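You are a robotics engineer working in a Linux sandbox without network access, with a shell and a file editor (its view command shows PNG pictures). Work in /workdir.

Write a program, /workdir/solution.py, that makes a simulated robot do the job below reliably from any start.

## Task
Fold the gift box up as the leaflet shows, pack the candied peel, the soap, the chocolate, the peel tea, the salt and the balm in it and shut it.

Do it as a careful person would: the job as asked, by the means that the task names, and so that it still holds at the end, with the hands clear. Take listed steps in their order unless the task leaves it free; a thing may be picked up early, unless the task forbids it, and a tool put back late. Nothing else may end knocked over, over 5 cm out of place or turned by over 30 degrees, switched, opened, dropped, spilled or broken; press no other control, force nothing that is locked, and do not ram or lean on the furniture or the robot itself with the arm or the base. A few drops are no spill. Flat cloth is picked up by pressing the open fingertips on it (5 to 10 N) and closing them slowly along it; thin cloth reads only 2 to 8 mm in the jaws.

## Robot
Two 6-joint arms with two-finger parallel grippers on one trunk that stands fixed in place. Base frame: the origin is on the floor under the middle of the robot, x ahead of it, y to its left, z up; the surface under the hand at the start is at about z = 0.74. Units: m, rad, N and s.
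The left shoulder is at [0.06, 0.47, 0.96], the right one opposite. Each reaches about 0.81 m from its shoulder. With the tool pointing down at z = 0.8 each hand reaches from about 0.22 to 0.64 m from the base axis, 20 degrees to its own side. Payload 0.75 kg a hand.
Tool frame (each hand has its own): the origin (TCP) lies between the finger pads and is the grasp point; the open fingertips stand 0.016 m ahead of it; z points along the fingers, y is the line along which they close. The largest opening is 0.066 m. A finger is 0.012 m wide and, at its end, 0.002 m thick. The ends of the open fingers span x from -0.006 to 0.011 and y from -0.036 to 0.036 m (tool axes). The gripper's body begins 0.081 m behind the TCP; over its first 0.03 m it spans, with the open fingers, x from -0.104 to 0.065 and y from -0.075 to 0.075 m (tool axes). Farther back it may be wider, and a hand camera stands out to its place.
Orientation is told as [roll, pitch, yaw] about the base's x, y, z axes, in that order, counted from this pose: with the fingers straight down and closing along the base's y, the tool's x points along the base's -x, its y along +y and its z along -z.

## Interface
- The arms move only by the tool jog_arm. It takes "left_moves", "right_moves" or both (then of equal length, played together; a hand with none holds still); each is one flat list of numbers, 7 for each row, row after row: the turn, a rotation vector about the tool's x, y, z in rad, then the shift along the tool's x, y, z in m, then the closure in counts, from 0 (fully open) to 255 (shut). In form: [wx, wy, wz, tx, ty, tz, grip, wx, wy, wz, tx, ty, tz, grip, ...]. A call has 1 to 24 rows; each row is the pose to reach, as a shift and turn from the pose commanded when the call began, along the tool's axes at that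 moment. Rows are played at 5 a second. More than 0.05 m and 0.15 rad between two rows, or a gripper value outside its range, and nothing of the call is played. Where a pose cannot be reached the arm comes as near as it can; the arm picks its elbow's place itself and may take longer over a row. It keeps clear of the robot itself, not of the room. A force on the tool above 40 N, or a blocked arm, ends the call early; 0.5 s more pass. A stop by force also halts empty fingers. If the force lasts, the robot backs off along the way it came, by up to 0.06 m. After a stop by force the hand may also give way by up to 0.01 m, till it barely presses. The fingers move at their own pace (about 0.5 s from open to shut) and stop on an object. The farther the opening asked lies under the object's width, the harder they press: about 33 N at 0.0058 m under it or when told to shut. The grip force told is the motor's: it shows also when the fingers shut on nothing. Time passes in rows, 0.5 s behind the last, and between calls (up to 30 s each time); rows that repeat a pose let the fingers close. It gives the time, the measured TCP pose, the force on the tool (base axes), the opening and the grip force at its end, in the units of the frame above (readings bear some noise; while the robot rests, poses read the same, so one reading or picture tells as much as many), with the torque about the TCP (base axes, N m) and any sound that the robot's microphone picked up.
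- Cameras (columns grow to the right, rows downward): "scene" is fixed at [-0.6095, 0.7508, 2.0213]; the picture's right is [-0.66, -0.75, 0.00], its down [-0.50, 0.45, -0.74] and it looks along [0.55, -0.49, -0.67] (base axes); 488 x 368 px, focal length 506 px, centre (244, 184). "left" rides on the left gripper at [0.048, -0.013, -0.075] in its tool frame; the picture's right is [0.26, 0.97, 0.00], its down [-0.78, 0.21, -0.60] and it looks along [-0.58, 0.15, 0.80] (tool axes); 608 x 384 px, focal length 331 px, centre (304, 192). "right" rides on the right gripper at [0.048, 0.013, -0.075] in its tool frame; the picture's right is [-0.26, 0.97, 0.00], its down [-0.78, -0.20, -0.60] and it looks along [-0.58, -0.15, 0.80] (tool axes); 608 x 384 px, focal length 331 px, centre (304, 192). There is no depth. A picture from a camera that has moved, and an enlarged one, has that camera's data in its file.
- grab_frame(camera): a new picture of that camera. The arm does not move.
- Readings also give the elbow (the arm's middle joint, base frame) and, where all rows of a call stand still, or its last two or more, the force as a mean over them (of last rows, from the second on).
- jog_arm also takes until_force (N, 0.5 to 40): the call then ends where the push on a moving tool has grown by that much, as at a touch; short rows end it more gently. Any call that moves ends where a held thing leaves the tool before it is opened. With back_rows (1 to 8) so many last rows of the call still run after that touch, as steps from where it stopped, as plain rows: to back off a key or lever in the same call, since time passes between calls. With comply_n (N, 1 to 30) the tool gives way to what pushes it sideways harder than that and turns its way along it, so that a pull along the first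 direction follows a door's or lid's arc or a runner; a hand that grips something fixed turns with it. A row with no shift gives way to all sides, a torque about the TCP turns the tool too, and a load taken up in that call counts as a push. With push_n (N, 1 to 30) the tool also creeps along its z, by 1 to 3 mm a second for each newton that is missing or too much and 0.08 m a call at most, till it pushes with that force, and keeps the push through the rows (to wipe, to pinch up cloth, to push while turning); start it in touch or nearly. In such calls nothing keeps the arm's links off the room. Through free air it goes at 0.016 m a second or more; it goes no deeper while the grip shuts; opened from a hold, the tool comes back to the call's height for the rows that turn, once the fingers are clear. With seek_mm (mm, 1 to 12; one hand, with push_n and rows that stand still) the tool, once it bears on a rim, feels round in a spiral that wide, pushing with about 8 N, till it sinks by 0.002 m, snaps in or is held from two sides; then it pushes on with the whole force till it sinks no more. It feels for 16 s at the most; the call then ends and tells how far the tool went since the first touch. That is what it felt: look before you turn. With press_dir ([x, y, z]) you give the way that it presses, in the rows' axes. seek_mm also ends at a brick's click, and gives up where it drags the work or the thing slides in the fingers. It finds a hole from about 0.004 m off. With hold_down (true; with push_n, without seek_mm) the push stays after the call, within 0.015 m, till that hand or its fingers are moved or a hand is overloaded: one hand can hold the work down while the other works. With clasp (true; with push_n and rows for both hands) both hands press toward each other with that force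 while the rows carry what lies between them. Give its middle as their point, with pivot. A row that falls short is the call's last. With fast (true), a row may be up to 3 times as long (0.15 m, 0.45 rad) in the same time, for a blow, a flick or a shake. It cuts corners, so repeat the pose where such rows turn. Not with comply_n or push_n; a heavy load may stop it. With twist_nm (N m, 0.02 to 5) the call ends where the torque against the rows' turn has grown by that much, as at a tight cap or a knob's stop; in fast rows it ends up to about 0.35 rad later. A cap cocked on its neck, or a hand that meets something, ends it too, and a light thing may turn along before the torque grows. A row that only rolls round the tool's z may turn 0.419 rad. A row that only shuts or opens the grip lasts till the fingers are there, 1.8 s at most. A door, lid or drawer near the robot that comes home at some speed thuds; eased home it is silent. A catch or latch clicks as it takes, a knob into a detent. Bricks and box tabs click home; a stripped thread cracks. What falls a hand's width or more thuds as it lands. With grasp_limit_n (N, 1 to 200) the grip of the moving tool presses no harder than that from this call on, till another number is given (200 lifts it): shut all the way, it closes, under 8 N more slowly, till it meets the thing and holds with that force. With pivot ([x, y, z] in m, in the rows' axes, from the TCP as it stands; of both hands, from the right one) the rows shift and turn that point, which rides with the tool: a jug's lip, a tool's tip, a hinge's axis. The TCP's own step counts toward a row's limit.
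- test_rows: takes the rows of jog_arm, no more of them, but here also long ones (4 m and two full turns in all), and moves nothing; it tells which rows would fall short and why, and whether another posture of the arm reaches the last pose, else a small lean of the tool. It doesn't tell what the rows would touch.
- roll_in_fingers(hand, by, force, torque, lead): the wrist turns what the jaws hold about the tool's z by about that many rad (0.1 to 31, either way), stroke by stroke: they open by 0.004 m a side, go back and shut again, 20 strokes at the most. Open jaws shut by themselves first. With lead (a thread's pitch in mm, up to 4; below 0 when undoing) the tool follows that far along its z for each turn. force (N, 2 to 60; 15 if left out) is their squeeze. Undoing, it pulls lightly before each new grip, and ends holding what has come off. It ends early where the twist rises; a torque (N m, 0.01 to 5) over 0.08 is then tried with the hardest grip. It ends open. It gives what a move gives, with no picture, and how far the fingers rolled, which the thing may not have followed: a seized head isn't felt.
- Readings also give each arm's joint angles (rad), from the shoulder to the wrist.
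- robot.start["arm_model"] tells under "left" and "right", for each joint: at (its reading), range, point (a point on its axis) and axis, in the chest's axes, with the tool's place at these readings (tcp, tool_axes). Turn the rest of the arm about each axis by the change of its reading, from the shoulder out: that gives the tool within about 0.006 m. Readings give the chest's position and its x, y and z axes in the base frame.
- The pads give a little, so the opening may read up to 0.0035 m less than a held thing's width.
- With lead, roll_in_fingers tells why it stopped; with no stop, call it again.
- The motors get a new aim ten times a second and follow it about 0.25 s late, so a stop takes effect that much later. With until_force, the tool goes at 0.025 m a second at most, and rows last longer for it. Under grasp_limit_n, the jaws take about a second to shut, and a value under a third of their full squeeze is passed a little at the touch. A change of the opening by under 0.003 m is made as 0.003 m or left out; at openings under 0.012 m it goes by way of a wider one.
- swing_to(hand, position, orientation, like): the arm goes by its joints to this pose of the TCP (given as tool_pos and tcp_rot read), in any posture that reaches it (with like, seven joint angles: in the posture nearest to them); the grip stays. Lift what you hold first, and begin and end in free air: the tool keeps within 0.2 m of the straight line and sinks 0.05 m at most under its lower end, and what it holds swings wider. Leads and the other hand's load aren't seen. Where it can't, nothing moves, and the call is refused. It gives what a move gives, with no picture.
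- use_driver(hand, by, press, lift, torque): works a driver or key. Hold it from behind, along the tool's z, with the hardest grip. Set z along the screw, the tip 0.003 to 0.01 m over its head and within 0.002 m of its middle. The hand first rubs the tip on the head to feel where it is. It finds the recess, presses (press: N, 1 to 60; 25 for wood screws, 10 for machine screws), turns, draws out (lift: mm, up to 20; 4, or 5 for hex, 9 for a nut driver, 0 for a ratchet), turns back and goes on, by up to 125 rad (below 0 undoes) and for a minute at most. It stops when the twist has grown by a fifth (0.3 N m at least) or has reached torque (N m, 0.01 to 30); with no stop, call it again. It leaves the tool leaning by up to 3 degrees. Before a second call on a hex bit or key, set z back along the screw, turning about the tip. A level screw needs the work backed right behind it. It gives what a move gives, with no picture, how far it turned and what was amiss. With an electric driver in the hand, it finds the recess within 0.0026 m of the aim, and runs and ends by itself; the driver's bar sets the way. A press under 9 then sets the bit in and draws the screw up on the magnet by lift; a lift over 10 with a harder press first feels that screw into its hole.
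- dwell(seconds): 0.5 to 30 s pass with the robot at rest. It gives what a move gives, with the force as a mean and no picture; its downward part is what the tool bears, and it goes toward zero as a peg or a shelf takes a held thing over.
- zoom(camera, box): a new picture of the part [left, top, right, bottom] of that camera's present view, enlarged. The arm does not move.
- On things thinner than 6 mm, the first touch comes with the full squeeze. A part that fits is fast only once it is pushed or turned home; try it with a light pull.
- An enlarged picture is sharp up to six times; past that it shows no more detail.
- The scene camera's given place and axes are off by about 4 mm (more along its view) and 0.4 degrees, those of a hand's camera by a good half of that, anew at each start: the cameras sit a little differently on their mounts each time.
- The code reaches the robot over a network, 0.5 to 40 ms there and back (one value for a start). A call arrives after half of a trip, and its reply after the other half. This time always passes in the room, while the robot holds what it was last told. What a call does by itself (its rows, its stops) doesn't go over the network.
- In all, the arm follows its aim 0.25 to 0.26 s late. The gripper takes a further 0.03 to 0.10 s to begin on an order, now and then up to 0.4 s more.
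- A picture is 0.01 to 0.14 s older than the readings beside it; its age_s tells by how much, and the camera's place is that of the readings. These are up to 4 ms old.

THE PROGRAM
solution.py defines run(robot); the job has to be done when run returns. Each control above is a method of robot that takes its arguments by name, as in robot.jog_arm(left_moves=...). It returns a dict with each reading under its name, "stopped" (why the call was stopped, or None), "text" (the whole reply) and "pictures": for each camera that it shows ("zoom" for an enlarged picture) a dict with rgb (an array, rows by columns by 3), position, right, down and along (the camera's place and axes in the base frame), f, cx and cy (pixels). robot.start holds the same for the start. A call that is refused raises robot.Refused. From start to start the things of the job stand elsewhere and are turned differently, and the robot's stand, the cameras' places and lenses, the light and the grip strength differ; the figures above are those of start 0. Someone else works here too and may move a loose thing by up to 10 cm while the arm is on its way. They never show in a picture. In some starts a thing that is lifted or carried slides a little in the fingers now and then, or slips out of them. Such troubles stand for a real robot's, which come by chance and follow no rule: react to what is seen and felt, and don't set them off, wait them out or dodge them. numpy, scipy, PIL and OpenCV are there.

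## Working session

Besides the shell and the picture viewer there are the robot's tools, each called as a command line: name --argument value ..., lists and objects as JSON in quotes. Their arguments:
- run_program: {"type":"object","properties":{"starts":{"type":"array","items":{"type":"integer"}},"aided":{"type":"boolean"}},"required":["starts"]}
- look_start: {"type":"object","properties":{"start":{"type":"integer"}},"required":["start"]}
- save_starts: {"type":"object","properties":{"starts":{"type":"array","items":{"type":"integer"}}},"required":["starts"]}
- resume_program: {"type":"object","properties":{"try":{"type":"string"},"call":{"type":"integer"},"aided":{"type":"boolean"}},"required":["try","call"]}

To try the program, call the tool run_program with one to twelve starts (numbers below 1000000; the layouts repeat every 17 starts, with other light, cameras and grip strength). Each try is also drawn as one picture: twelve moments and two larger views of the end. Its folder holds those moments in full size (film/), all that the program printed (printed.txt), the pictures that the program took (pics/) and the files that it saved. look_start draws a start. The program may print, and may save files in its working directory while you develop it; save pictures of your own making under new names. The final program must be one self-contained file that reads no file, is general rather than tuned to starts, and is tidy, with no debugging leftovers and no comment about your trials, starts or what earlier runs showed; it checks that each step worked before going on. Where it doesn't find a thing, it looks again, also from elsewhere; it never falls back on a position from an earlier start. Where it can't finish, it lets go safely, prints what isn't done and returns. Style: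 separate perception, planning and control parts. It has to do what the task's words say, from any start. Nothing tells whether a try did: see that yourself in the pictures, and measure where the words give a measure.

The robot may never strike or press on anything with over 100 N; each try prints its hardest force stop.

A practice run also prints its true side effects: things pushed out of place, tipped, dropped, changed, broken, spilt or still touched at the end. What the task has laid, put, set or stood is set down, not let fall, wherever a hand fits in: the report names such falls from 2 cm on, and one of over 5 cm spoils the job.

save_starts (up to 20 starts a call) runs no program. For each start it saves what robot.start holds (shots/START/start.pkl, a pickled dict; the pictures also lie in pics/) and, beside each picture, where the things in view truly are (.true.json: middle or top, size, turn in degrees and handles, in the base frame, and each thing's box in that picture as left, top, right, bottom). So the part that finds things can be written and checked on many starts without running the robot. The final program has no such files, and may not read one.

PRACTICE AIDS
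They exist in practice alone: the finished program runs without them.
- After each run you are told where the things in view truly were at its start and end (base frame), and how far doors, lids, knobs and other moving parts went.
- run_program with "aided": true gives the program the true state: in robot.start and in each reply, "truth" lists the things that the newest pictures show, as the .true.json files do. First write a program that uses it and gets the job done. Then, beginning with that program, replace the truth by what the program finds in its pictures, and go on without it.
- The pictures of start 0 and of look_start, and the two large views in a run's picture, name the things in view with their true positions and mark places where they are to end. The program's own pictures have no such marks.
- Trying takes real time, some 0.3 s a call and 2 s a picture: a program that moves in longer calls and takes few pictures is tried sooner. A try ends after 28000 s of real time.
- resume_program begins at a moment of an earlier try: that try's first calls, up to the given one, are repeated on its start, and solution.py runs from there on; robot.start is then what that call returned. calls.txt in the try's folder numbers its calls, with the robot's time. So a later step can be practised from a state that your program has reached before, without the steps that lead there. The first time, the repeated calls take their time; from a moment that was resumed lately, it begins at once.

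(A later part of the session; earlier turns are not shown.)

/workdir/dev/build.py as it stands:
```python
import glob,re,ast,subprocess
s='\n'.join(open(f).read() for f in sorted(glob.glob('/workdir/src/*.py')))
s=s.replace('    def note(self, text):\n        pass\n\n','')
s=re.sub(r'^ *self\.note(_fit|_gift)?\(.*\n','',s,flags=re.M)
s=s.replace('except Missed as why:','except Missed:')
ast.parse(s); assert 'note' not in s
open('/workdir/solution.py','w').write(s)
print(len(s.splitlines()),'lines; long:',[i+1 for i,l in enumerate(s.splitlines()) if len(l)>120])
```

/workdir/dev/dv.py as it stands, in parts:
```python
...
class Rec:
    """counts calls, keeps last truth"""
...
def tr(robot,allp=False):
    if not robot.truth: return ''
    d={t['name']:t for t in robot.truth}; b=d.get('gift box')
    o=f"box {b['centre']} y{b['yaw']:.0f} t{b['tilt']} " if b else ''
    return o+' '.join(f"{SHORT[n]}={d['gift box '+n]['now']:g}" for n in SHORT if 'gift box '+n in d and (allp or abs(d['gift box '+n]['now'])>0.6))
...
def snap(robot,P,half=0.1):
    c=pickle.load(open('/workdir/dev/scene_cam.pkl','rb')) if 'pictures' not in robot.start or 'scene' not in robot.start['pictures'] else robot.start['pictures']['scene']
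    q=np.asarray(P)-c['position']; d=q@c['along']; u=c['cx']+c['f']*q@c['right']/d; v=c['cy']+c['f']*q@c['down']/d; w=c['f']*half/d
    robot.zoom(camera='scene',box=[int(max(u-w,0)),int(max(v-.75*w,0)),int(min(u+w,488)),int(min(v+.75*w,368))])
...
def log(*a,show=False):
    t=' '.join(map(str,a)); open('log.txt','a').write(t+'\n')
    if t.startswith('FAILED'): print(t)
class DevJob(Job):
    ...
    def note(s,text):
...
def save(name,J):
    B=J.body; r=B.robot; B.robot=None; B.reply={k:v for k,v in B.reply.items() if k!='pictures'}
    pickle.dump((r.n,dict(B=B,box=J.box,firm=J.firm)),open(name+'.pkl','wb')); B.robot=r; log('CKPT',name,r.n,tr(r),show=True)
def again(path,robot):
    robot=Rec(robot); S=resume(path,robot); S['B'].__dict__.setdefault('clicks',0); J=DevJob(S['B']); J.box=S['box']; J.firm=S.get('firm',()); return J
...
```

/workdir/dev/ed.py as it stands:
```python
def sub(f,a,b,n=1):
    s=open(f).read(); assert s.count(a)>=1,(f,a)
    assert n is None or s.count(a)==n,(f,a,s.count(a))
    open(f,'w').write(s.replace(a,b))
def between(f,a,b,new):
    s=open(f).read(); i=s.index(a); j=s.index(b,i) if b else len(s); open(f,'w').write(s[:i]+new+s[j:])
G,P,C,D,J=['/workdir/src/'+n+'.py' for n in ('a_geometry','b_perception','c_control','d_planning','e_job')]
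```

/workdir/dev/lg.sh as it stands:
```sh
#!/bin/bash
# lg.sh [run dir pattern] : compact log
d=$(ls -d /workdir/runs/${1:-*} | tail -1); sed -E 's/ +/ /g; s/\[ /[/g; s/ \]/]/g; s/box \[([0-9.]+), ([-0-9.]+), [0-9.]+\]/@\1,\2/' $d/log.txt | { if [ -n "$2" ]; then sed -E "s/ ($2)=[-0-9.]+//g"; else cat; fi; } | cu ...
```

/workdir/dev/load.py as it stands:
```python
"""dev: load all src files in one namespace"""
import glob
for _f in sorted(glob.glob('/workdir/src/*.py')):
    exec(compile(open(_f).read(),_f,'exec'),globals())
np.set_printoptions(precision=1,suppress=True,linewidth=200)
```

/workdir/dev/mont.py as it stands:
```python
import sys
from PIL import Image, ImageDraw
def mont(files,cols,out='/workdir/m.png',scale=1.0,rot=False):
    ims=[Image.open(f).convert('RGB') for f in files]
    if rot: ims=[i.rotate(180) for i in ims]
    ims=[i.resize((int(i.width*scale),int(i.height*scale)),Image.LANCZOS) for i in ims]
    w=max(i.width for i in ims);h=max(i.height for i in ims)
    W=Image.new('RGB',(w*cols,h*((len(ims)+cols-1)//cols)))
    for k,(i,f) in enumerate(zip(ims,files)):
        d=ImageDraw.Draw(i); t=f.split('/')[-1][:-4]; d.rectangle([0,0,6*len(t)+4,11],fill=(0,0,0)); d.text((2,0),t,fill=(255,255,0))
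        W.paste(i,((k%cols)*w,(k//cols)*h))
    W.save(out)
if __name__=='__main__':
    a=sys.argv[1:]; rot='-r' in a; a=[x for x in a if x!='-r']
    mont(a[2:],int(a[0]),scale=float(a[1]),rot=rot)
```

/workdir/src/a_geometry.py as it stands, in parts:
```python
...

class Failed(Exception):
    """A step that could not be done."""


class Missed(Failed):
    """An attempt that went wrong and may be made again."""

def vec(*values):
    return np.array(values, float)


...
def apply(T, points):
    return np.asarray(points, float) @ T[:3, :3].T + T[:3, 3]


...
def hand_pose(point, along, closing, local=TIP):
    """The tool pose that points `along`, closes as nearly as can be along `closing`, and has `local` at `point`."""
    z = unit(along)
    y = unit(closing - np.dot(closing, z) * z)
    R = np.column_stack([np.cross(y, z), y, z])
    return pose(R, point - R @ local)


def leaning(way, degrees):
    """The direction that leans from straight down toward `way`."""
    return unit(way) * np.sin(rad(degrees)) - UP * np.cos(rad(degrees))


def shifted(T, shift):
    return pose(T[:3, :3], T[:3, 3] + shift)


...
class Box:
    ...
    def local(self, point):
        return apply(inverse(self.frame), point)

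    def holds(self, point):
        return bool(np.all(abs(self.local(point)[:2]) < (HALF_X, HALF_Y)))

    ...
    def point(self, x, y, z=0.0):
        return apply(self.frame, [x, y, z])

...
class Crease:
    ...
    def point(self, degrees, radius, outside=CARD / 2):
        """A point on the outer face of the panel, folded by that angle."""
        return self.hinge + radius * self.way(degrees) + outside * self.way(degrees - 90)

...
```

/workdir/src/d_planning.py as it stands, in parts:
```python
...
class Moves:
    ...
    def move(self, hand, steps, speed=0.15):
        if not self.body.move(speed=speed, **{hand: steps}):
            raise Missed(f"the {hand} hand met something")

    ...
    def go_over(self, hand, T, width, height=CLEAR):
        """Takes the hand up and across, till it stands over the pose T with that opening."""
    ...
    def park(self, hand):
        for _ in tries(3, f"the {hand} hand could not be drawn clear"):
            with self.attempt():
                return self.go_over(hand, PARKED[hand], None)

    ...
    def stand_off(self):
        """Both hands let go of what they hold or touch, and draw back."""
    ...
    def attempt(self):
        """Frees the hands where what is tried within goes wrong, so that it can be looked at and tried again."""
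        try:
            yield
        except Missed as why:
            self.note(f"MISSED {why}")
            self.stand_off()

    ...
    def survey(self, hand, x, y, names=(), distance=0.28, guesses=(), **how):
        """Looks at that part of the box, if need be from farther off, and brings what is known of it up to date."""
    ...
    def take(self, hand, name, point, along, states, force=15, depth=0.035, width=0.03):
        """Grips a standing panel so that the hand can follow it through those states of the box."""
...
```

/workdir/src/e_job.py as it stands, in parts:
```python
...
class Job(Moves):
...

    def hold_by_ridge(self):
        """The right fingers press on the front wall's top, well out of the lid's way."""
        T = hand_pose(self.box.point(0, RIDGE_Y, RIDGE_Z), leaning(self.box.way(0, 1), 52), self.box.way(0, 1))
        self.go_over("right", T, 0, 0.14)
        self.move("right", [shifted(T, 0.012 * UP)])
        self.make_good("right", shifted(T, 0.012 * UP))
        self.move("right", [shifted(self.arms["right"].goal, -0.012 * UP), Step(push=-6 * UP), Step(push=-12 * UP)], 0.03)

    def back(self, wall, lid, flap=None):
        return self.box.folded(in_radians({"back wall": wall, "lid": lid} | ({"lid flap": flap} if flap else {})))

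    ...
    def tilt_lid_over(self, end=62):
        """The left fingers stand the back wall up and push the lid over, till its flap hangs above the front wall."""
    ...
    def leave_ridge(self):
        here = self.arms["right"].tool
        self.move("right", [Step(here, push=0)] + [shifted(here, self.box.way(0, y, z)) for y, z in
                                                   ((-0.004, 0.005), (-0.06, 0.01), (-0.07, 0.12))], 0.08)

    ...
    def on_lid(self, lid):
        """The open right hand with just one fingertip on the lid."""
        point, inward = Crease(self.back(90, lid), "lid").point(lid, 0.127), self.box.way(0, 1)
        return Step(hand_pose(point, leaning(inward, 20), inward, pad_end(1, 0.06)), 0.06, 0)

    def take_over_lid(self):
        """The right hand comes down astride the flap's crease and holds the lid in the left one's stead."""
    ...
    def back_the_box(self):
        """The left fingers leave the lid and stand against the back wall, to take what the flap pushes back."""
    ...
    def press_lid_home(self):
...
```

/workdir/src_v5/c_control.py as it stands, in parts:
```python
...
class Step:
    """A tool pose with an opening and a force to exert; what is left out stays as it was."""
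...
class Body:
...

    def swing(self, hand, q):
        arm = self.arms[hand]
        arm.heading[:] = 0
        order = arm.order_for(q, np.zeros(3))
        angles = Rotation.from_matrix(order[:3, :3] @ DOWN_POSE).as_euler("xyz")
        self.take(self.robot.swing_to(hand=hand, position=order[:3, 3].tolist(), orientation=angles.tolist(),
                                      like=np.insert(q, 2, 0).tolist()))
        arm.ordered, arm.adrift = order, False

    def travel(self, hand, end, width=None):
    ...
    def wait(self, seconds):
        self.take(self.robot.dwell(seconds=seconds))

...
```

```bash
cd /workdir && for s in 211 208 207 212 213; do echo == $s; dev/lg.sh 098_start$s 'RBE|LBE|RFE|LFE|RS|LS' | grep -E "MISS|POOR|TEXT|SOUND|\] front:|squeeze [0-9]" | cut -c1-150; done
```

```text
== 211
[522] squeeze 30 push 15: L w=0.0 sq=16 F=21 e=[1.4 -0.4 1.2] R w=8.0 sq=33 F=10 e=[1. 1.3 0.3] | 
[524] squeeze 14 push 24: L w=0.0 sq=17 F=27 e=[1.3 -0.3 1.1] R w=8.5 sq=15 F=14 e=[1.1 1.2 0.1] | 
 SOUND 526 click, click
[526] squeeze 8 push 29: L w=0.0 sq=17 F=33 e=[1.2 1.1 -0.9] R w=9.1 sq=8 F=13 e=[1. 1.4 -0.] | 
[528] squeeze 5 push 32: L w=0.0 sq=16 F=33 e=[1.1 1.1 -1.] R w=9.2 sq=6 F=13 e=[1. 1.3 -0.1] | 
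[538] front: (365.0,30.4,1.0) FW=91 WT=83 IW=95 sh=0.91 | @0.373,0.033 y1 t0 FW=89.6 WT=79.3 IW=99.8
[816] POOR FIT 0.75 (360.6,-20.6,0.3) FW=90 WT=85 IW=95 BW=44 LID=12 RW=91 LW=93 FLAP=56
== 208
[568] squeeze 30 push 15: L w=0.0 sq=10 F=18 e=[-1.1 -0.5 -0.7] R w=7.9 sq=28 F=13 e=[1.1 3.3 1.3] | 
[570] squeeze 14 push 24: L w=0.0 sq=9 F=25 e=[-0.9 -0.3 -0.8] R w=8.3 sq=15 F=12 e=[1.1 3.3 1.3] | 
 SOUND 572 click, click
[572] squeeze 8 push 29: L w=0.0 sq=9 F=30 e=[-0.9 1.4 -2.9] R w=9.0 sq=8 F=12 e=[1. 3.2 1.2] | 
[574] squeeze 5 push 32: L w=0.0 sq=9 F=33 e=[-0.8 1.5 -3.1] R w=9.2 sq=6 F=11 e=[0.9 3. 0.8] | 
[584] front: (367.6,34.7,1.0) FW=91 WT=83 IW=95 sh=0.89 | @0.368,0.037 y2 t0 FW=89.6 WT=79.8 IW=99.3
== 207
[491] squeeze 30 push 15: L w=0.0 sq=2 F=20 e=[0.2 -2. 1.8] R w=8.4 sq=19 F=8 e=[0.1 0.2 0.9] | 
[493] squeeze 14 push 24: L w=0.0 sq=2 F=28 e=[0.4 -1.9 1.8] R w=8.5 sq=15 F=3 e=[0.1 0.4 0.9] | 
[495] squeeze 8 push 29: L w=0.0 sq=2 F=30 e=[0.2 -1.2 1.] R w=9.0 sq=9 F=4 e=[0. 0.8 1.] | 
 SOUND 496 click, click
[497] squeeze 5 push 32: L w=0.0 sq=2 F=33 e=[0.2 -0.4 -0.2] R w=9.4 sq=5 F=9 e=[0.3 1.6 0.7] | 
[507] front: (364.3,30.8,1.7) FW=90 WT=83 IW=95 sh=0.89 | @0.361,0.031 y2 t0 FW=89.6 WT=79.7 IW=99.4
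== 212
[536] squeeze 30 push 15: L w=0.0 sq=14 F=20 e=[1.1 -0.9 1.6] R w=9.7 sq=22 F=13 e=[1.2 0.4 0.] | 
[538] squeeze 14 push 24: L w=0.0 sq=14 F=27 e=[1.1 -0.3 0.9] R w=8.6 sq=13 F=12 e=[1.3 0.6 0.] | 
 SOUND 540 click, click
[540] squeeze 8 push 29: L w=0.0 sq=14 F=33 e=[1. 0.8 -1.1] R w=9.4 sq=9 F=16 e=[1.4 1. -0.9] | 
[542] squeeze 5 push 32: L w=0.0 sq=14 F=34 e=[0.8 1.3 -1.9] R w=9.4 sq=5 F=5 e=[1.3 0.7 -0.8] | 
[552] front: (363.2,31.4,2.4) FW=90 WT=83 IW=95 sh=0.88 | @0.365,0.035 y3 t0 FW=89.5 WT=89.6 IW=89.6
[718] POOR FIT 0.73 (414.8,22.0,1.6) FW=90 WT=85 IW=95 RW=55 LW=91
[854] POOR FIT 0.66 (361.2,-22.6,1.2) FW=90 WT=85 IW=95 BW=46 LID=3 RW=95 LW=91 FLAP=63
[933] MISSED the chocolate is not in the fingers: (361.6,-23.9,0.5) FW=90 WT=85 IW=95 BW=43 LID=7 RW=97 LW=91 FLAP=61 sh=0.89 | @0.364,-0.019 y0 t0 FW
== 213
[574] squeeze 30 push 15: L w=0.0 sq=15 F=18 e=[1.4 -0.3 -0.3] R w=8.0 sq=32 F=10 e=[0.7 1.9 0.] | 
[576] squeeze 14 push 24: L w=0.0 sq=15 F=25 e=[1.4 -0.1 -0.4] R w=8.3 sq=15 F=3 e=[0.6 1.4 0.] | 
 SOUND 578 click, click
[578] squeeze 8 push 29: L w=0.0 sq=15 F=27 e=[1.2 1.2 -2.1] R w=9.0 sq=9 F=10 e=[0.5 0.3 0.1] | 
[580] squeeze 5 push 32: L w=0.0 sq=15 F=32 e=[1.1 1.3 -2.1] R w=9.3 sq=7 F=2 e=[0.4 0.4 0.1] | 
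[590] front: (370.5,31.0,0.6) FW=91 WT=83 IW=95 sh=0.88 | @0.369,0.033 y1 t0 FW=89.6 WT=79.3 IW=99.8
[846] POOR FIT 0.73 (362.7,-19.1,0.2) FW=90 WT=85 IW=95 BW=44 LID=8 RW=89 LW=90 FLAP=56
```

```bash
cd /workdir && awk '$1>=931' runs/098_start205/track.txt | sed -E 's/ d=\[[^]]*\]//' | cut -c1-170; sed -n '938,946p' runs/098_start205/calls.txt | cut -c1-260; ls runs/098_start205/film | head -20; python3 dev/mont.py 3 1 runs/098_start205/ov0931.png runs/098_start205/ov0945.png runs/098_start205/ov0948.png
```

```text
932 r q=[0.59, 0.36, 2.03, 1.37, 0.77, -0.54] e=[0.9, -0.5, 0.3] F=[7, 4, -3] push=[0, 0, 0] w=15.2 | 
934 r q=[0.59, 0.51, 2.04, 1.55, 0.75, -0.78] e=[0.6, -1.3, -1.7] F=[1, 1, 3] push=[0, 0, 0] w=0.4 | 
935 r q=[0.59, 0.5, 2.04, 1.55, 0.75, -0.78] e=[0.5, -2.1, -4.2] F=[5, 3, -6] push=[0, 0, 0] w=0.4 | 
936 r q=[0.59, 0.5, 2.04, 1.54, 0.75, -0.77] e=[0.8, -0.5, 0.4] F=[5, 2, -5] push=[0, 0, 0] w=0.4 | 
937 r q=[0.59, 0.51, 2.04, 1.55, 0.75, -0.78] e=[0.4, -0.2, -0.6] F=[2, 1, 3] push=[0, 0, 0] w=0.4 | 
938 r q=[0.59, 0.54, 2.04, 1.59, 0.75, -0.83] e=[-1.0, -0.9, -1.9] F=[-3, -4, 18] push=[0, 0, -12] w=0.0 | 
939 l q=[0.08, 0.31, 2.3, 1.46, 1.24, -1.01] e=[-0.6, -0.6, -2.4] F=[2, -1, 3] push=[0, 0, 0] w=0.0 | 
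940 l q=[0.39, 0.63, 2.18, 1.83, 1.12, -1.24] e=[-1.1, -1.0, -0.9] F=[-4, 3, 4] push=[0, 0, 0] w=0.0 | 
941 l q=[0.75, 0.69, 1.85, 2.04, 0.88, -1.03] e=[4.6, 1.5, 0.2] F=[-5, 7, 5] push=[0, 0, 0] w=0.0 | 
942 r q=[0.41, 0.15, 2.13, 1.18, 0.91, -0.43] e=[-0.1, 0.3, 0.2] F=[-1, 1, -6] push=[0, 0, 0] w=0.6 | 
943 r q=[0.97, -0.08, 2.05, -0.04, 0.98, -0.26] e=[0.1, 1.2, 2.9] F=[0, 0, -5] push=[0, 0, 0] w=66.0 | 
946 r q=[0.94, -0.16, 2.02, -0.04, 1.09, -0.26] e=[1.1, 0.7, 2.4] F=[-1, -1, -4] push=[0, 0, 0] w=66.0 | 
949 r q=[0.91, -0.23, 1.99, -0.04, 1.19, -0.26] e=[1.3, 0.2, 2.7] F=[-1, -1, -5] push=[0, 0, 0] w=66.0 | 
938 1508.2 s jog_arm
939 1511.6 s jog_arm
940 1513.9 s jog_arm
941 1518.8 s jog_arm
942 1522.0 s jog_arm
943 1524.9 s jog_arm
944 1525.9 s dwell
945 1525.9 s grab_frame
946 1527.6 s jog_arm
00_0s.png
01_57s.png
02_103s.png
03_146s.png
04_226s.png
05_360s.png
06_559s.png
07_726s.png
08_894s.png
09_1048s.png
10_1297s.png
11_1531s.png
```

View /workdir/m.png

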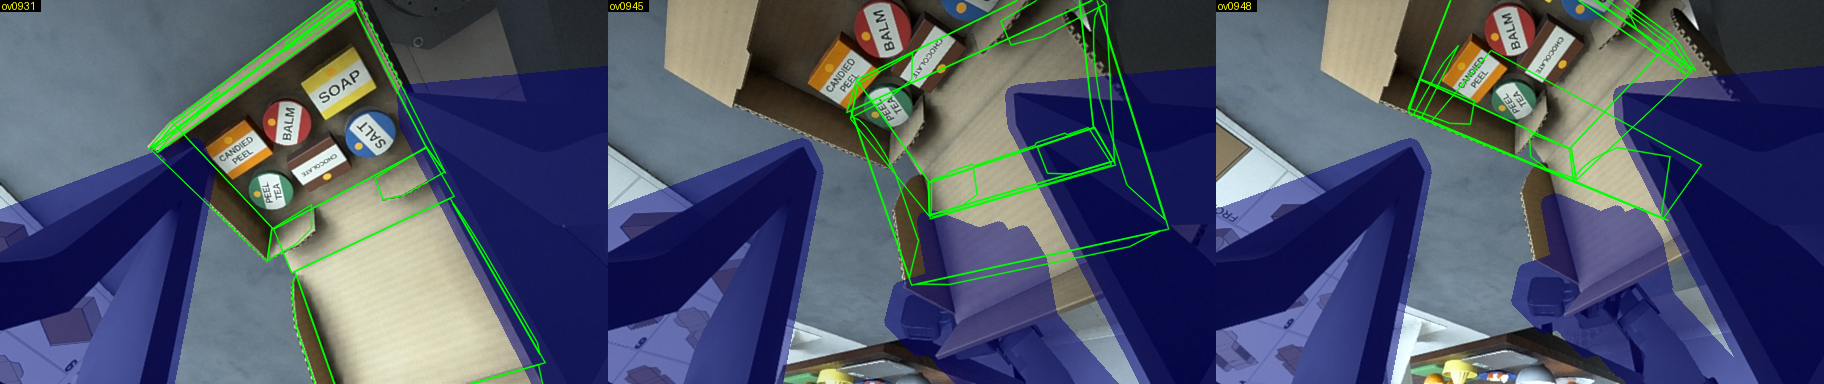

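```bash
cd /workdir && cat > solution.py <<'E'
import sys; sys.path.insert(0,'/workdir/dev')
from dv import *
def run(robot):
    J=again('098_start205/pack',robot); r=J.body.robot; J.verbose=True; J.both=True
    J.hold_by_ridge(); J.note('  on ridge'); snap(r,J.box.point(0,RIDGE_Y,RIDGE_Z),0.06)
    J.tilt_lid_over(); snap(r,J.box.point(0,RIDGE_Y,RIDGE_Z),0.15)
    here=J.arms['right'].tool
    log(J.box.local(apply(here,TIP))*1000)
    J.move('right',[Step(here,push=0)],0.08); J.note('  relaxed')
    for y,z in ((-0.004, 0.005), (-0.02,0.007),(-0.06, 0.01), (-0.07, 0.12)):
        J.move('right',[shifted(here,J.box.way(0,y,z))],0.08); J.note(f'  {y} {z}'); snap(r,J.box.point(0,RIDGE_Y,RIDGE_Z),0.15)
E
```

```text
(no output)
```

resume_program --try "098_start205" --call 931 --aided true

```text
start 205: the program ran to its end; ended at 1526 s after 43 calls; force stops 1, the hardest at 40 N; side effects: gift box lid is still touched; picture: runs/099_start205/film.png
truly, at the start (base frame, m): gift box middle [0.421, 0.021, 0.741], turned 11.0 degrees; candied peel middle [0.346, -0.233, 0.749], turned -97.0 degrees; gift box inside top [0.421, 0.022, 0.743], turned 11.0 degrees; soap middle [0.449, -0.249, 0.749], turned -114.0 degrees; chocolate middle [0.554, -0.25, 0.748], turned -62.0 degrees; peel tea middle [0.351, -0.367, 0.749], turned -64.0 degrees; salt middle [0.451, -0.364, 0.749], turned -63.0 degrees; balm middle [0.546, -0.335, 0.748], turned -86.0 degrees; gift box left side middle [0.299, -0.003, 0.741], turned to 0.0 degrees (shut 90.0, open 0.0); gift box left back ear middle [0.279, 0.103, 0.741], turned to 0.0 degrees (shut 90.0, open 0.0); gift box left front ear middle [0.32, -0.109, 0.741], turned to -0.0 degrees (shut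 90.0, open 0.0); gift box back wall middle [0.4, 0.128, 0.741], turned to -0.0 degrees (shut 90.0, open 0.0); gift box front wall middle [0.442, -0.087, 0.741], turned to -0.0 degrees (shut 90.0, open 0.0); gift box wall top middle [0.448, -0.117, 0.741], turned to -0.0 degrees (shut 90.0, open 0.0); gift box left lid wing middle [0.269, 0.212, 0.741], turned to 0.0 degrees (shut 90.0, open 0.0); gift box inner wall middle [0.453, -0.147, 0.741], turned to -0.0 degrees (shut 90.0, open 0.0)
truly, at the end (base frame, m): gift box middle [0.358, -0.026, 0.741], turned -1.0 degrees; candied peel middle [0.413, -0.053, 0.752], turned -179.0 degrees; gift box inside top [0.358, -0.024, 0.743], turned -1.0 degrees; soap middle [0.301, -0.053, 0.752], turned -179.0 degrees; balm middle [0.359, -0.049, 0.751], turned -132.0 degrees; gift box lid middle [0.358, -0.011, 0.836], turned to 58.9 degrees (shut 90.0, open 0.0); gift box back wall middle [0.359, 0.056, 0.769], turned to 90.4 degrees (shut 90.0, open 0.0); gift box right lid wing middle [0.449, -0.025, 0.819], turned to 93.8 degrees (shut 90.0, open 0.0); gift box lid flap middle [0.357, -0.097, 0.864], turned to 57.8 degrees (shut 90.0, open 0.0); gift box left lid wing middle [0.266, -0.023, 0.819], turned to 89.1 degrees (shut 90.0, open 0.0); gift box wall top middle [0.357, -0.104, 0.797], turned to 84.7 degrees (shut 90.0, open 0.0); gift box right side middle [0.455, -0.027, 0.769], turned to 89.4 degrees (shut 90.0, open 0.0); gift box inner wall middle [0.357, -0.1, 0.77], turned to 94.5 degrees (shut 90.0, open 0.0); gift box left side middle [0.261, -0.025, 0.769], turned to 89.3 degrees (shut 90.0, open 0.0); gift box front wall middle [0.357, -0.108, 0.769], turned to 89.5 degrees (shut 90.0, open 0.0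); gift box leaflet middle [0.76, -0.16, 0.873], turned -106.0 degrees
truly, parts that move: gift box left side turns from 90 (shut) to 0 (open) degrees: 0 at the start, 0 to 148.3 on the way, 89.3 at the end; gift box left back ear turns from 90 (shut) to 0 (open) degrees: 0 at the start, -28.6 to 155.1 on the way, 85.9 at the end; gift box left front ear turns from 90 (shut) to 0 (open) degrees: -0 at the start, -28.2 to 154.8 on the way, 89.7 at the end; gift box back wall turns from 90 (shut) to 0 (open) degrees: -0 at the start, -0.6 to 90.5 on the way, 90.4 at the end; gift box front wall turns from 90 (shut) to 0 (open) degrees: -0 at the start, -2.8 to 90.5 on the way, 89.5 at the end; gift box wall top turns from 90 (shut) to 0 (open) degrees: -0 at the start, -0.2 to 86.6 on the way, 84.7 at the end; gift box left lid wing turns from 90 (shut) to 0 (open) degrees: 0 at the start, 0 to 151.6 on the way, 89.1 at the end; gift box inner wall turns from 90 (shut) to 0 (open) degrees: -0 at the start, -0.1 to 129.8 on the way, 94.5 at the end
```

```bash
cd /workdir && dev/lg.sh 099_start205 'RBE|LBE|RFE|LFE|RS|LS|RW|LW|FLAP'; sed -E 's/ d=\[[^]]*\]//' runs/099_start205/track.txt | cut -c1-150; for s in 211 208 207 212 213; do grep -hE "tilted|half shut" runs/098_start$s/log.txt | sed -E 's/ +/ /g; s/(RS|LS|RBE|LBE|RFE|LFE|FW|WT|IW|RW|LW)=[-0-9.]+ //g' | cut -c1-170; done; ls runs/099_start205/pics | tail -30 | tr '\n' ' '
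```

```text
[942] on ridge: R w=0.0 sq=0 F=16 e=[-1.6 -1.3 -2.8] | @0.358,-0.024 y-1 t0 FW=89.6 WT=84.8 IW=94.4 BW=42 LID=9.6
[949] tilted: L w=0.0 sq=19 F=10 e=[5.3 1.9 0.4] R w=0.0 sq=0 F=17 e=[-1.5 -1.2 -2.8] | @0.358,-0.024 y-1 t0 FW=89.7 WT=84.7 IW=94.5 BW=90.5 LID=59
[-1.7 -78. 57.8]
[954] relaxed: L w=0.0 sq=19 F=11 e=[5.1 1.8 0.3] R w=0.0 sq=0 F=5 e=[-0.2 0.6 0.7] | @0.358,-0.024 y-1 t0 FW=89.9 WT=84.7 IW=94.5 BW=90.5 LID=59.1
[958] -0.004 0.005: L w=0.0 sq=19 F=10 e=[5. 1.1 0.7] R w=0.4 sq=0 F=8 e=[-1.3 1.5 1.2] | @0.358,-0.025 y-1 t0 FW=89.5 WT=84.7 IW=94.5 BW=90.4 LID=58.9
[963] -0.02 0.007: L w=0.0 sq=19 F=10 e=[4.8 0.3 0.6] R w=0.4 sq=0 F=8 e=[0.1 1. 1.8] | @0.358,-0.026 y-1 t0 FW=89.5 WT=84.7 IW=94.5 BW=90.4 LID=58.8
[968] -0.06 0.01: L w=0.0 sq=18 F=9 e=[4.8 0.3 0.6] R w=0.4 sq=0 F=9 e=[0.4 1.2 1.] | @0.358,-0.026 y-1 t0 FW=89.5 WT=84.7 IW=94.5 BW=90.4 LID=58.8
[973] -0.07 0.12: L w=0.0 sq=18 F=9 e=[4.8 0.2 0.6] | @0.358,-0.026 y-1 t0 FW=89.5 WT=84.7 IW=94.5 BW=90.4 LID=58.9
932 r q=[0.59, 0.36, 2.03, 1.37, 0.77, -0.54] e=[0.6, -0.1, 0.8] F=[6, 4, -3] push=[0, 0, 0] w=12.0 | 
934 r q=[0.59, 0.51, 2.04, 1.55, 0.75, -0.78] e=[0.1, -1.3, -1.8] F=[3, 1, 3] push=[0, 0, 0] w=0.4 | 
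935 r q=[0.59, 0.51, 2.04, 1.55, 0.75, -0.78] e=[-0.0, -2.4, -4.7] F=[0, -2, -4] push=[0, 0, 0] w=0.4 | 
936 r q=[0.59, 0.5, 2.03, 1.54, 0.75, -0.76] e=[0.3, -1.2, -0.8] F=[0, -1, -5] push=[0, 0, 0] w=0.4 | 
937 r q=[0.59, 0.51, 2.04, 1.55, 0.75, -0.78] e=[0.0, 0.6, -1.1] F=[-1, -1, 2] push=[0, 0, 0] w=0.4 | 
938 r q=[0.59, 0.5, 2.04, 1.55, 0.75, -0.78] e=[-0.5, 0.7, -1.5] F=[1, 2, 2] push=[0, 0, 0] w=0.4 | 
939 r q=[0.59, 0.54, 2.04, 1.59, 0.75, -0.83] e=[-1.6, -1.3, -2.8] F=[-3, -3, 16] push=[0, 0, -12] w=0.0 | 
944 l q=[0.08, 0.31, 2.3, 1.46, 1.24, -1.01] e=[-1.2, -0.4, -2.5] F=[1, -1, 4] push=[0, 0, 0] w=0.0 | 
945 l q=[0.39, 0.63, 2.18, 1.83, 1.12, -1.24] e=[-0.2, -1.1, -1.4] F=[-4, 3, 5] push=[0, 0, 0] w=0.0 | 
946 l q=[0.75, 0.69, 1.85, 2.04, 0.88, -1.03] e=[5.3, 1.9, 0.4] F=[-4, 8, 5] push=[0, 0, 0] w=0.0 | 
951 r q=[0.58, 0.54, 2.04, 1.58, 0.76, -0.83] e=[-0.2, 0.6, 0.7] F=[1, 0, 5] push=[0, 0, 0] w=0.0 | 
955 r q=[0.58, 0.53, 2.05, 1.56, 0.76, -0.82] e=[-1.3, 1.5, 1.2] F=[5, 4, -4] push=[0, 0, 0] w=0.4 | 
960 r q=[0.54, 0.5, 2.08, 1.55, 0.78, -0.84] e=[0.1, 1.0, 1.8] F=[5, 5, -5] push=[0, 0, 0] w=0.4 | 
965 r q=[0.43, 0.46, 2.16, 1.49, 0.84, -0.88] e=[0.4, 1.2, 1.0] F=[6, 4, -5] push=[0, 0, 0] w=0.4 | 
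970 r q=[0.41, 0.15, 2.13, 1.17, 0.92, -0.44] e=[-0.3, 1.2, 1.7] F=[-1, 0, -5] push=[0, 0, 0] w=0.4 | 
[1039] tilted: L w=0.0 sq=7 F=10 e=[5.6 4.5 0.9] R w=0.0 sq=25 F=18 e=[-1.4 1.3 -0.3] | 
[1043] half shut: (358.4,-20.6,-1.4) BW=92 LID=56 FLAP=55 sh=0.93 | box [0.366, -0.017, 0.741] y-1 t0 BW=90.4 LID=57.4 FLAP=55.6
[1122] tilted: L w=0.0 sq=0 F=9 e=[5.8 1.2 0.2] R w=0.0 sq=0 F=17 e=[-1.5 -0.8 -1.9] | 
[1126] half shut: (357.6,-23.4,-0.4) BW=93 LID=57 FLAP=62 sh=0.86 | box [0.358, -0.02, 0.741] y0 t0 BW=90.4 LID=58.8 FLAP=58.3
[943] tilted: L w=0.0 sq=11 F=10 e=[4.3 2.7 1. ] R w=0.0 sq=9 F=20 e=[-1.3 -2. -2.5] | 
[947] half shut: (359.6,-22.1,-0.3) BW=92 LID=57 FLAP=62 sh=0.96 | box [0.357, -0.021, 0.741] y0 t0 BW=90.4 LID=58.2 FLAP=57.9
[1108] tilted: L w=0.0 sq=3 F=9 e=[4. 3.3 0.4] R w=0.0 sq=0 F=13 e=[-0.9 -0. -3.3] | 
[1112] half shut: (360.4,-26.1,-0.3) BW=93 LID=55 FLAP=61 sh=0.95 | box [0.363, -0.02, 0.741] y0 t0 BW=90.4 LID=57.9 FLAP=59.6
[1022] tilted: L w=0.0 sq=9 F=8 e=[5.7 3.2 1.5] R w=0.0 sq=26 F=15 e=[-0.9 -1. -1.4] | 
[1026] half shut: (361.4,-19.3,-0.8) BW=93 LID=55 FLAP=57 sh=0.94 | box [0.361, -0.016, 0.741] y-1 t0 BW=90.4 LID=57.1 FLAP=55.8
1023_right.json 1023_right.png 1024_zoom.json 1024_zoom.png 1026_scene.json 1026_scene.png 1027_left.json 1027_left.png 1028_right.json 1028_right.png 1029_zoom.json 1029_zoom.png 1031_scene.json 1031_scene.png 1032_left.json 1032_left.png 1033_right.json 1033_right.png 1034_zoom.json 1034_zoom.png 1036_scene.json 1036_scene.png 1037_left.json 1037_left.png 1038_right.json 1038_right.png 1039_zoom.json 1039_zoom.png 996_right.json 996_right.png 
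```

```bash
cd /workdir && grep -B3 -A3 "STOP.*force" runs/098_start205/log.txt | sed -E 's/ +/ /g' | cut -c1-170; cat > solution.py <<'E'
import sys; sys.path.insert(0,'/workdir/dev')
from dv import *
def run(robot):
    r=Rec(robot); r.keep=True
    for c in ('scene','left','right'): r.grab_frame(camera=c)
    print(tr(r)); snap(r,vec(0.36,-0.1,0.8),0.12)
E
```

```text
[188] paused: L w=59.6 sq=7 F=17 e=[-1.9 0.9 -0.3] | 
 STOP 189 stopped in row 22 (left hand): the held thing left the tool; the commanded pose is now the
[191] held 50 back 10.9 grip 52.3: L w=48.8 sq=0 F=23 e=[-1.9 2.4 -4.3] | 
 STOP 192 stopped in row 1 (left hand): the force on the tool passed its limit at 40 N (the readings
[193] MISSED the left hand met something: (385.3,206.6,0.4) RS=5 LS=71 sh=1.00 | box [0.381, 0.198, 0.741] y2 t0 RS=17.9 RBE=1.3
[200] right side force 17: (379.3,203.2,2.9) RS=19 LS=71 sh=1.00 | box [0.381, 0.198, 0.742] y2 t0 RS=17.9 RBE=1.3
[207] touch: L w=61.6 sq=7 F=14 e=[0. 0.1 0.9] | 
```

resume_program --try "098_start205" --call 941 --aided true

```text
start 205: the program ran to its end; ended at 1519 s after 4 calls; force stops 0; side effects: gift box roll is still touched; gift box lid is still touched; picture: runs/100_start205/film.png
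truly, at the start (base frame, m): gift box middle [0.421, 0.021, 0.741], turned 11.0 degrees; candied peel middle [0.346, -0.233, 0.749], turned -97.0 degrees; gift box inside top [0.421, 0.022, 0.743], turned 11.0 degrees; soap middle [0.449, -0.249, 0.749], turned -114.0 degrees; chocolate middle [0.554, -0.25, 0.748], turned -62.0 degrees; peel tea middle [0.351, -0.367, 0.749], turned -64.0 degrees; salt middle [0.451, -0.364, 0.749], turned -63.0 degrees; balm middle [0.546, -0.335, 0.748], turned -86.0 degrees; gift box left side middle [0.299, -0.003, 0.741], turned to 0.0 degrees (shut 90.0, open 0.0); gift box left back ear middle [0.279, 0.103, 0.741], turned to 0.0 degrees (shut 90.0, open 0.0); gift box left front ear middle [0.32, -0.109, 0.741], turned to -0.0 degrees (shut 90.0, open 0.0); gift box back wall middle [0.4, 0.128, 0.741], turned to -0.0 degrees (shut 90.0, open 0.0); gift box front wall middle [0.442, -0.087, 0.741], turned to -0.0 degrees (shut 90.0, open 0.0); gift box wall top middle [0.448, -0.117, 0.741], turned to -0.0 degrees (shut 90.0, open 0.0); gift box left lid wing middle [0.269, 0.212, 0.741], turned to 0.0 degrees (shut 90.0, open 0.0); gift box inner wall middle [0.453, -0.147, 0.741], turned to -0.0 degrees (shut 90.0, open 0.0)
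truly, at the end (base frame, m): gift box middle [0.358, -0.024, 0.741], turned -1.0 degrees; candied peel middle [0.413, -0.052, 0.752], turned -179.0 degrees; gift box inside top [0.358, -0.023, 0.743], turned -1.0 degrees; soap middle [0.302, -0.051, 0.752], turned -179.0 degrees; chocolate middle [0.358, 0.006, 0.751], turned 0.0 degrees; peel tea middle [0.416, 0.003, 0.752], turned -115.0 degrees; balm middle [0.359, -0.048, 0.751], turned -132.0 degrees; gift box wall top middle [0.357, -0.102, 0.797], turned to 85.0 degrees (shut 90.0, open 0.0); gift box lid middle [0.358, -0.009, 0.835], turned to 59.3 degrees (shut 90.0, open 0.0); gift box front wall middle [0.357, -0.106, 0.769], turned to 90.1 degrees (shut 90.0, open 0.0); gift box inner wall middle [0.357, -0.099, 0.77], turned to 94.4 degrees (shut 90.0, open 0.0); gift box lid flap middle [0.357, -0.096, 0.863], turned to 57.8 degrees (shut 90.0, open 0.0); gift box back wall middle [0.359, 0.057, 0.769], turned to 90.5 degrees (shut 90.0, open 0.0); gift box right lid wing middle [0.449, -0.024, 0.818], turned to 93.8 degrees (shut 90.0, open 0.0); gift box right back ear middle [0.426, 0.053, 0.769], turned to 90.1 degrees (shut 90.0, open 0.0); gift box left lid wing middle [0.266, -0.022, 0.818], turned to 89.1 degrees (shut 90.0, open 0.0)
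truly, parts that move: gift box left side turns from 90 (shut) to 0 (open) degrees: 0 at the start, 0 to 89.3 on the way, 89.3 at the end; gift box left back ear turns from 90 (shut) to 0 (open) degrees: 0 at the start, 0 to 85.9 on the way, 85.9 at the end; gift box left front ear turns from 90 (shut) to 0 (open) degrees: -0 at the start, -0 to -0 on the way, -0 at the end; gift box back wall turns from 90 (shut) to 0 (open) degrees: -0 at the start, -0 to 90.5 on the way, 90.5 at the end; gift box front wall turns from 90 (shut) to 0 (open) degrees: -0 at the start, -0 to 90.1 on the way, 90.1 at the end; gift box wall top turns from 90 (shut) to 0 (open) degrees: -0 at the start, -0 to 85 on the way, 85 at the end; gift box left lid wing turns from 90 (shut) to 0 (open) degrees: 0 at the start, 0 to 89.1 on the way, 89.1 at the end; gift box inner wall turns from 90 (shut) to 0 (open) degrees: -0 at the start, -0 to 94.4 on the way, 94.4 at the end
box [0.358, -0.024, 0.741] y-1 t0 RS=89.4 RBE=90.1 FW=90.1 WT=85 IW=94.4 BW=90.5 LID=59.3 RW=93.8 FLAP=57.8
```

resume_program --try "098_start205" --call 942 --aided true

```text
start 205: the program ran to its end; ended at 1522 s after 4 calls; force stops 0; side effects: gift box roll is still touched; gift box lid is still touched; picture: runs/101_start205/film.png
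truly, at the start (base frame, m): gift box middle [0.421, 0.021, 0.741], turned 11.0 degrees; candied peel middle [0.346, -0.233, 0.749], turned -97.0 degrees; gift box inside top [0.421, 0.022, 0.743], turned 11.0 degrees; soap middle [0.449, -0.249, 0.749], turned -114.0 degrees; chocolate middle [0.554, -0.25, 0.748], turned -62.0 degrees; peel tea middle [0.351, -0.367, 0.749], turned -64.0 degrees; salt middle [0.451, -0.364, 0.749], turned -63.0 degrees; balm middle [0.546, -0.335, 0.748], turned -86.0 degrees; gift box left side middle [0.299, -0.003, 0.741], turned to 0.0 degrees (shut 90.0, open 0.0); gift box left back ear middle [0.279, 0.103, 0.741], turned to 0.0 degrees (shut 90.0, open 0.0); gift box left front ear middle [0.32, -0.109, 0.741], turned to -0.0 degrees (shut 90.0, open 0.0); gift box back wall middle [0.4, 0.128, 0.741], turned to -0.0 degrees (shut 90.0, open 0.0); gift box front wall middle [0.442, -0.087, 0.741], turned to -0.0 degrees (shut 90.0, open 0.0); gift box wall top middle [0.448, -0.117, 0.741], turned to -0.0 degrees (shut 90.0, open 0.0); gift box left lid wing middle [0.269, 0.212, 0.741], turned to 0.0 degrees (shut 90.0, open 0.0); gift box inner wall middle [0.453, -0.147, 0.741], turned to -0.0 degrees (shut 90.0, open 0.0)
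truly, at the end (base frame, m): gift box middle [0.358, -0.169, 0.809], turned 0.0 degrees; gift box wall top middle [0.358, -0.173, 0.917], turned to 57.1 degrees (shut 90.0, open 0.0); gift box front wall middle [0.357, -0.195, 0.897], turned to 76.3 degrees (shut 90.0, open 0.0); gift box lid middle [0.359, -0.028, 0.821], turned to 36.8 degrees (shut 90.0, open 0.0); gift box inner wall middle [0.358, -0.162, 0.89], turned to 61.9 degrees (shut 90.0, open 0.0); gift box lid flap middle [0.359, 0.008, 0.904], turned to 57.6 degrees (shut 90.0, open 0.0); gift box right lid wing middle [0.449, -0.044, 0.836], turned to 93.8 degrees (shut 90.0, open 0.0); gift box left lid wing middle [0.266, -0.042, 0.836], turned to 89.1 degrees (shut 90.0, open 0.0); gift box right side middle [0.455, -0.147, 0.824], turned to 89.4 degrees (shut 90.0, open 0.0); gift box left side middle [0.261, -0.145, 0.824], turned to 89.3 degrees (shut 90.0, open 0.0); gift box leaflet middle [0.76, -0.16, 0.873], turned -106.0 degrees
truly, parts that move: gift box left side turns from 90 (shut) to 0 (open) degrees: 0 at the start, 0 to 89.3 on the way, 89.3 at the end; gift box left back ear turns from 90 (shut) to 0 (open) degrees: 0 at the start, 0 to 0 on the way, 0 at the end; gift box left front ear turns from 90 (shut) to 0 (open) degrees: -0 at the start, -0 to -0 on the way, -0 at the end; gift box back wall turns from 90 (shut) to 0 (open) degrees: -0 at the start, -0 to 90.5 on the way, 74.5 at the end; gift box front wall turns from 90 (shut) to 0 (open) degrees: -0 at the start, -0 to 90 on the way, 76.3 at the end; gift box wall top turns from 90 (shut) to 0 (open) degrees: -0 at the start, -0 to 85 on the way, 57.1 at the end; gift box left lid wing turns from 90 (shut) to 0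 (open) degrees: 0 at the start, 0 to 89.1 on the way, 89.1 at the end; gift box inner wall turns from 90 (shut) to 0 (open) degrees: -0 at the start, -0 to 94.4 on the way, 61.9 at the end
box [0.358, -0.169, 0.809] y0 t56 RS=89.4 LS=89.3 RBE=88.5 FW=76.4 WT=57.1 IW=62 BW=74.5 LID=36.8 RW=93.8 FLAP=57.6
```

```bash
cd /workdir && python3 dev/mont.py 3 1 $(ls -t runs/100_start205/pics/*.png | head -3) $(ls -t runs/101_start205/pics/*.png | head -3)
```

```text
(no output)
```

View /workdir/m.png

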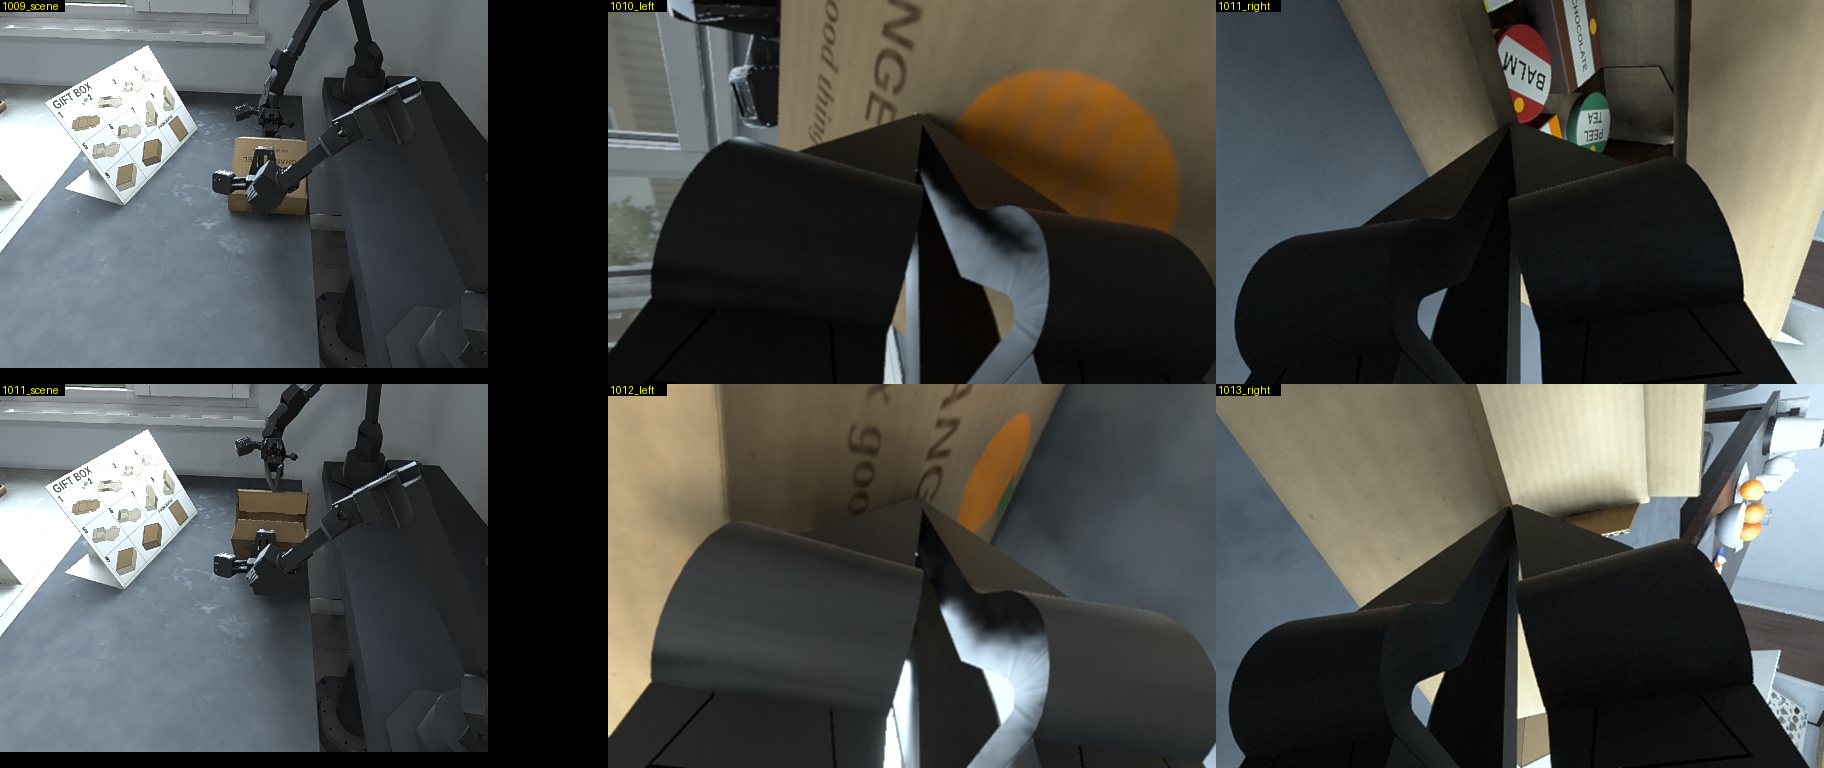

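```bash
cd /workdir/dev && python3 - <<'E'
from ed import *
import re
between(G,'class Failed(Exception):','def vec(','''class Failed(Exception):
    """A step that went wrong; it may be tried again."""


''')
for f in (C,D,J):
    s=open(f).read(); open(f,'w').write(s.replace('Missed','Failed'))
sub('/workdir/dev/build.py',"s=s.replace('except Missed as why:','except Missed:')","s=s.replace('except Failed as why:\\n            self.stand_off','except Failed:\\n            self.stand_off')")
sub(C,'''        self.take(self.robot.swing_to(hand=hand, position=order[:3, 3].tolist(), orientation=angles.tolist(),
                                      like=np.insert(q, 2, 0).tolist()))
        arm.ordered, arm.adrift = order, False
''','''        with suppress(self.robot.Refused):
            self.take(self.robot.swing_to(hand=hand, position=order[:3, 3].tolist(), orientation=angles.tolist(),
                                          like=np.insert(q, 2, 0).tolist()))
            arm.ordered, arm.adrift = order, False
''')
sub(C,'''    def swing(self, hand, q):
''','''    def swing(self, hand, q):
        """Orders a posture outright, after which it is known exactly what the robot holds."""
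''')
between(J,'    def hold_by_ridge(self):','        self.go_over("right", T, 0, 0.14)','''    def hold_by_ridge(self):
        """The back of a right finger, which cannot dig in as a tip does, presses on the front wall's top."""
        T = hand_pose(self.box.point(0, RIDGE_Y + 0.008, RIDGE_Z), leaning(self.box.way(0, 1), 62), self.box.way(0, 1))
''')
E
cd .. && cat > solution.py <<'E'
import sys; sys.path.insert(0,'/workdir/dev')
from dv import *
def run(robot):
    J=again('098_start205/pack',robot); r=J.body.robot; J.verbose=True; J.both=True
    def after(t):
        J.stand_off(); J.note('  off '+t); J.park('left'); J.body.wait(5.0)
        J.survey("right", 0, 0, ["back wall", "lid"], 0.32, [J.back(*s) for s in ((45,12),(52,35),(60,52),(86,62),(88,78),(88,93))], way=J.box.way(1, 0), slope=58)
        J.note('  truth'); J.note('after '+t)
    def first():
        J.hold_by_ridge(); J.note('  on ridge'); J.tilt_lid_over(); J.leave_ridge(); J.note('  left ridge')
    first(); after('tilt')
    first(); J.survey("right", 0, -0.02, ["lid"], 0.36, slope=50); J.note('half'); J.take_over_lid(); J.back_the_box()
    J.move('right',[J.on_lid(70)],0.03)
    with J.attempt(): J.press_lid_home()
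    after('no tuck'); save('notuck',J)
E
```

```text
(no output)
```

resume_program --try "098_start205" --call 931 --aided true

```text
start 205: the program ran to its end; ended at 1618 s after 97 calls; force stops 1, the hardest at 40 N; side effects: none; picture: runs/102_start205/film.png
truly, at the start (base frame, m): gift box middle [0.421, 0.021, 0.741], turned 11.0 degrees; candied peel middle [0.346, -0.233, 0.749], turned -97.0 degrees; gift box inside top [0.421, 0.022, 0.743], turned 11.0 degrees; soap middle [0.449, -0.249, 0.749], turned -114.0 degrees; chocolate middle [0.554, -0.25, 0.748], turned -62.0 degrees; peel tea middle [0.351, -0.367, 0.749], turned -64.0 degrees; salt middle [0.451, -0.364, 0.749], turned -63.0 degrees; balm middle [0.546, -0.335, 0.748], turned -86.0 degrees; gift box left side middle [0.299, -0.003, 0.741], turned to 0.0 degrees (shut 90.0, open 0.0); gift box left back ear middle [0.279, 0.103, 0.741], turned to 0.0 degrees (shut 90.0, open 0.0); gift box left front ear middle [0.32, -0.109, 0.741], turned to -0.0 degrees (shut 90.0, open 0.0); gift box back wall middle [0.4, 0.128, 0.741], turned to -0.0 degrees (shut 90.0, open 0.0); gift box front wall middle [0.442, -0.087, 0.741], turned to -0.0 degrees (shut 90.0, open 0.0); gift box wall top middle [0.448, -0.117, 0.741], turned to -0.0 degrees (shut 90.0, open 0.0); gift box left lid wing middle [0.269, 0.212, 0.741], turned to 0.0 degrees (shut 90.0, open 0.0); gift box inner wall middle [0.453, -0.147, 0.741], turned to -0.0 degrees (shut 90.0, open 0.0)
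truly, at the end (base frame, m): gift box middle [0.326, 0.001, 0.741], turned -8.0 degrees; candied peel middle [0.38, -0.034, 0.752], turned 175.0 degrees; gift box inside top [0.326, 0.003, 0.743], turned -8.0 degrees; soap middle [0.267, -0.019, 0.752], turned 174.0 degrees; chocolate middle [0.331, 0.031, 0.751], turned -8.0 degrees; peel tea middle [0.387, 0.021, 0.752], turned -123.0 degrees; salt middle [0.274, 0.037, 0.752], turned -86.0 degrees; balm middle [0.325, -0.023, 0.751], turned -139.0 degrees; gift box lid flap middle [0.336, 0.067, 0.943], turned to 58.2 degrees (shut 90.0, open 0.0); gift box left lid wing middle [0.246, 0.095, 0.859], turned to 89.1 degrees (shut 90.0, open 0.0); gift box wall top middle [0.314, -0.076, 0.797], turned to 84.6 degrees (shut 90.0, open 0.0); gift box left side middle [0.23, 0.016, 0.769], turned to 89.3 degrees (shut 90.0, open 0.0); gift box lid middle [0.341, 0.103, 0.859], turned to 50.3 degrees (shut 90.0, open 0.0); gift box inner wall middle [0.315, -0.072, 0.77], turned to 94.6 degrees (shut 90.0, open 0.0); gift box front wall middle [0.314, -0.079, 0.769], turned to 89.5 degrees (shut 90.0, open 0.0); gift box left back ear middle [0.271, 0.09, 0.769], turned to 88.4 degrees (shut 90.0, open 0.0)
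truly, parts that move: gift box left side turns from 90 (shut) to 0 (open) degrees: 0 at the start, 0 to 89.3 on the way, 89.3 at the end; gift box left back ear turns from 90 (shut) to 0 (open) degrees: 0 at the start, 0 to 90.1 on the way, 88.4 at the end; gift box left front ear turns from 90 (shut) to 0 (open) degrees: -0 at the start, -0 to -0 on the way, -0 at the end; gift box back wall turns from 90 (shut) to 0 (open) degrees: -0 at the start, -0 to 90.5 on the way, 50.4 at the end; gift box front wall turns from 90 (shut) to 0 (open) degrees: -0 at the start, -0 to 90.5 on the way, 89.5 at the end; gift box wall top turns from 90 (shut) to 0 (open) degrees: -0 at the start, -0 to 84.8 on the way, 84.6 at the end; gift box left lid wing turns from 90 (shut) to 0 (open) degrees: 0 at the start, 0 to 89.1 on the way, 89.1 at the end; gift box inner wall turns from 90 (shut) to 0 (open) degrees: -0 at the start, -0 to 94.6 on the way, 94.6 at the end
```

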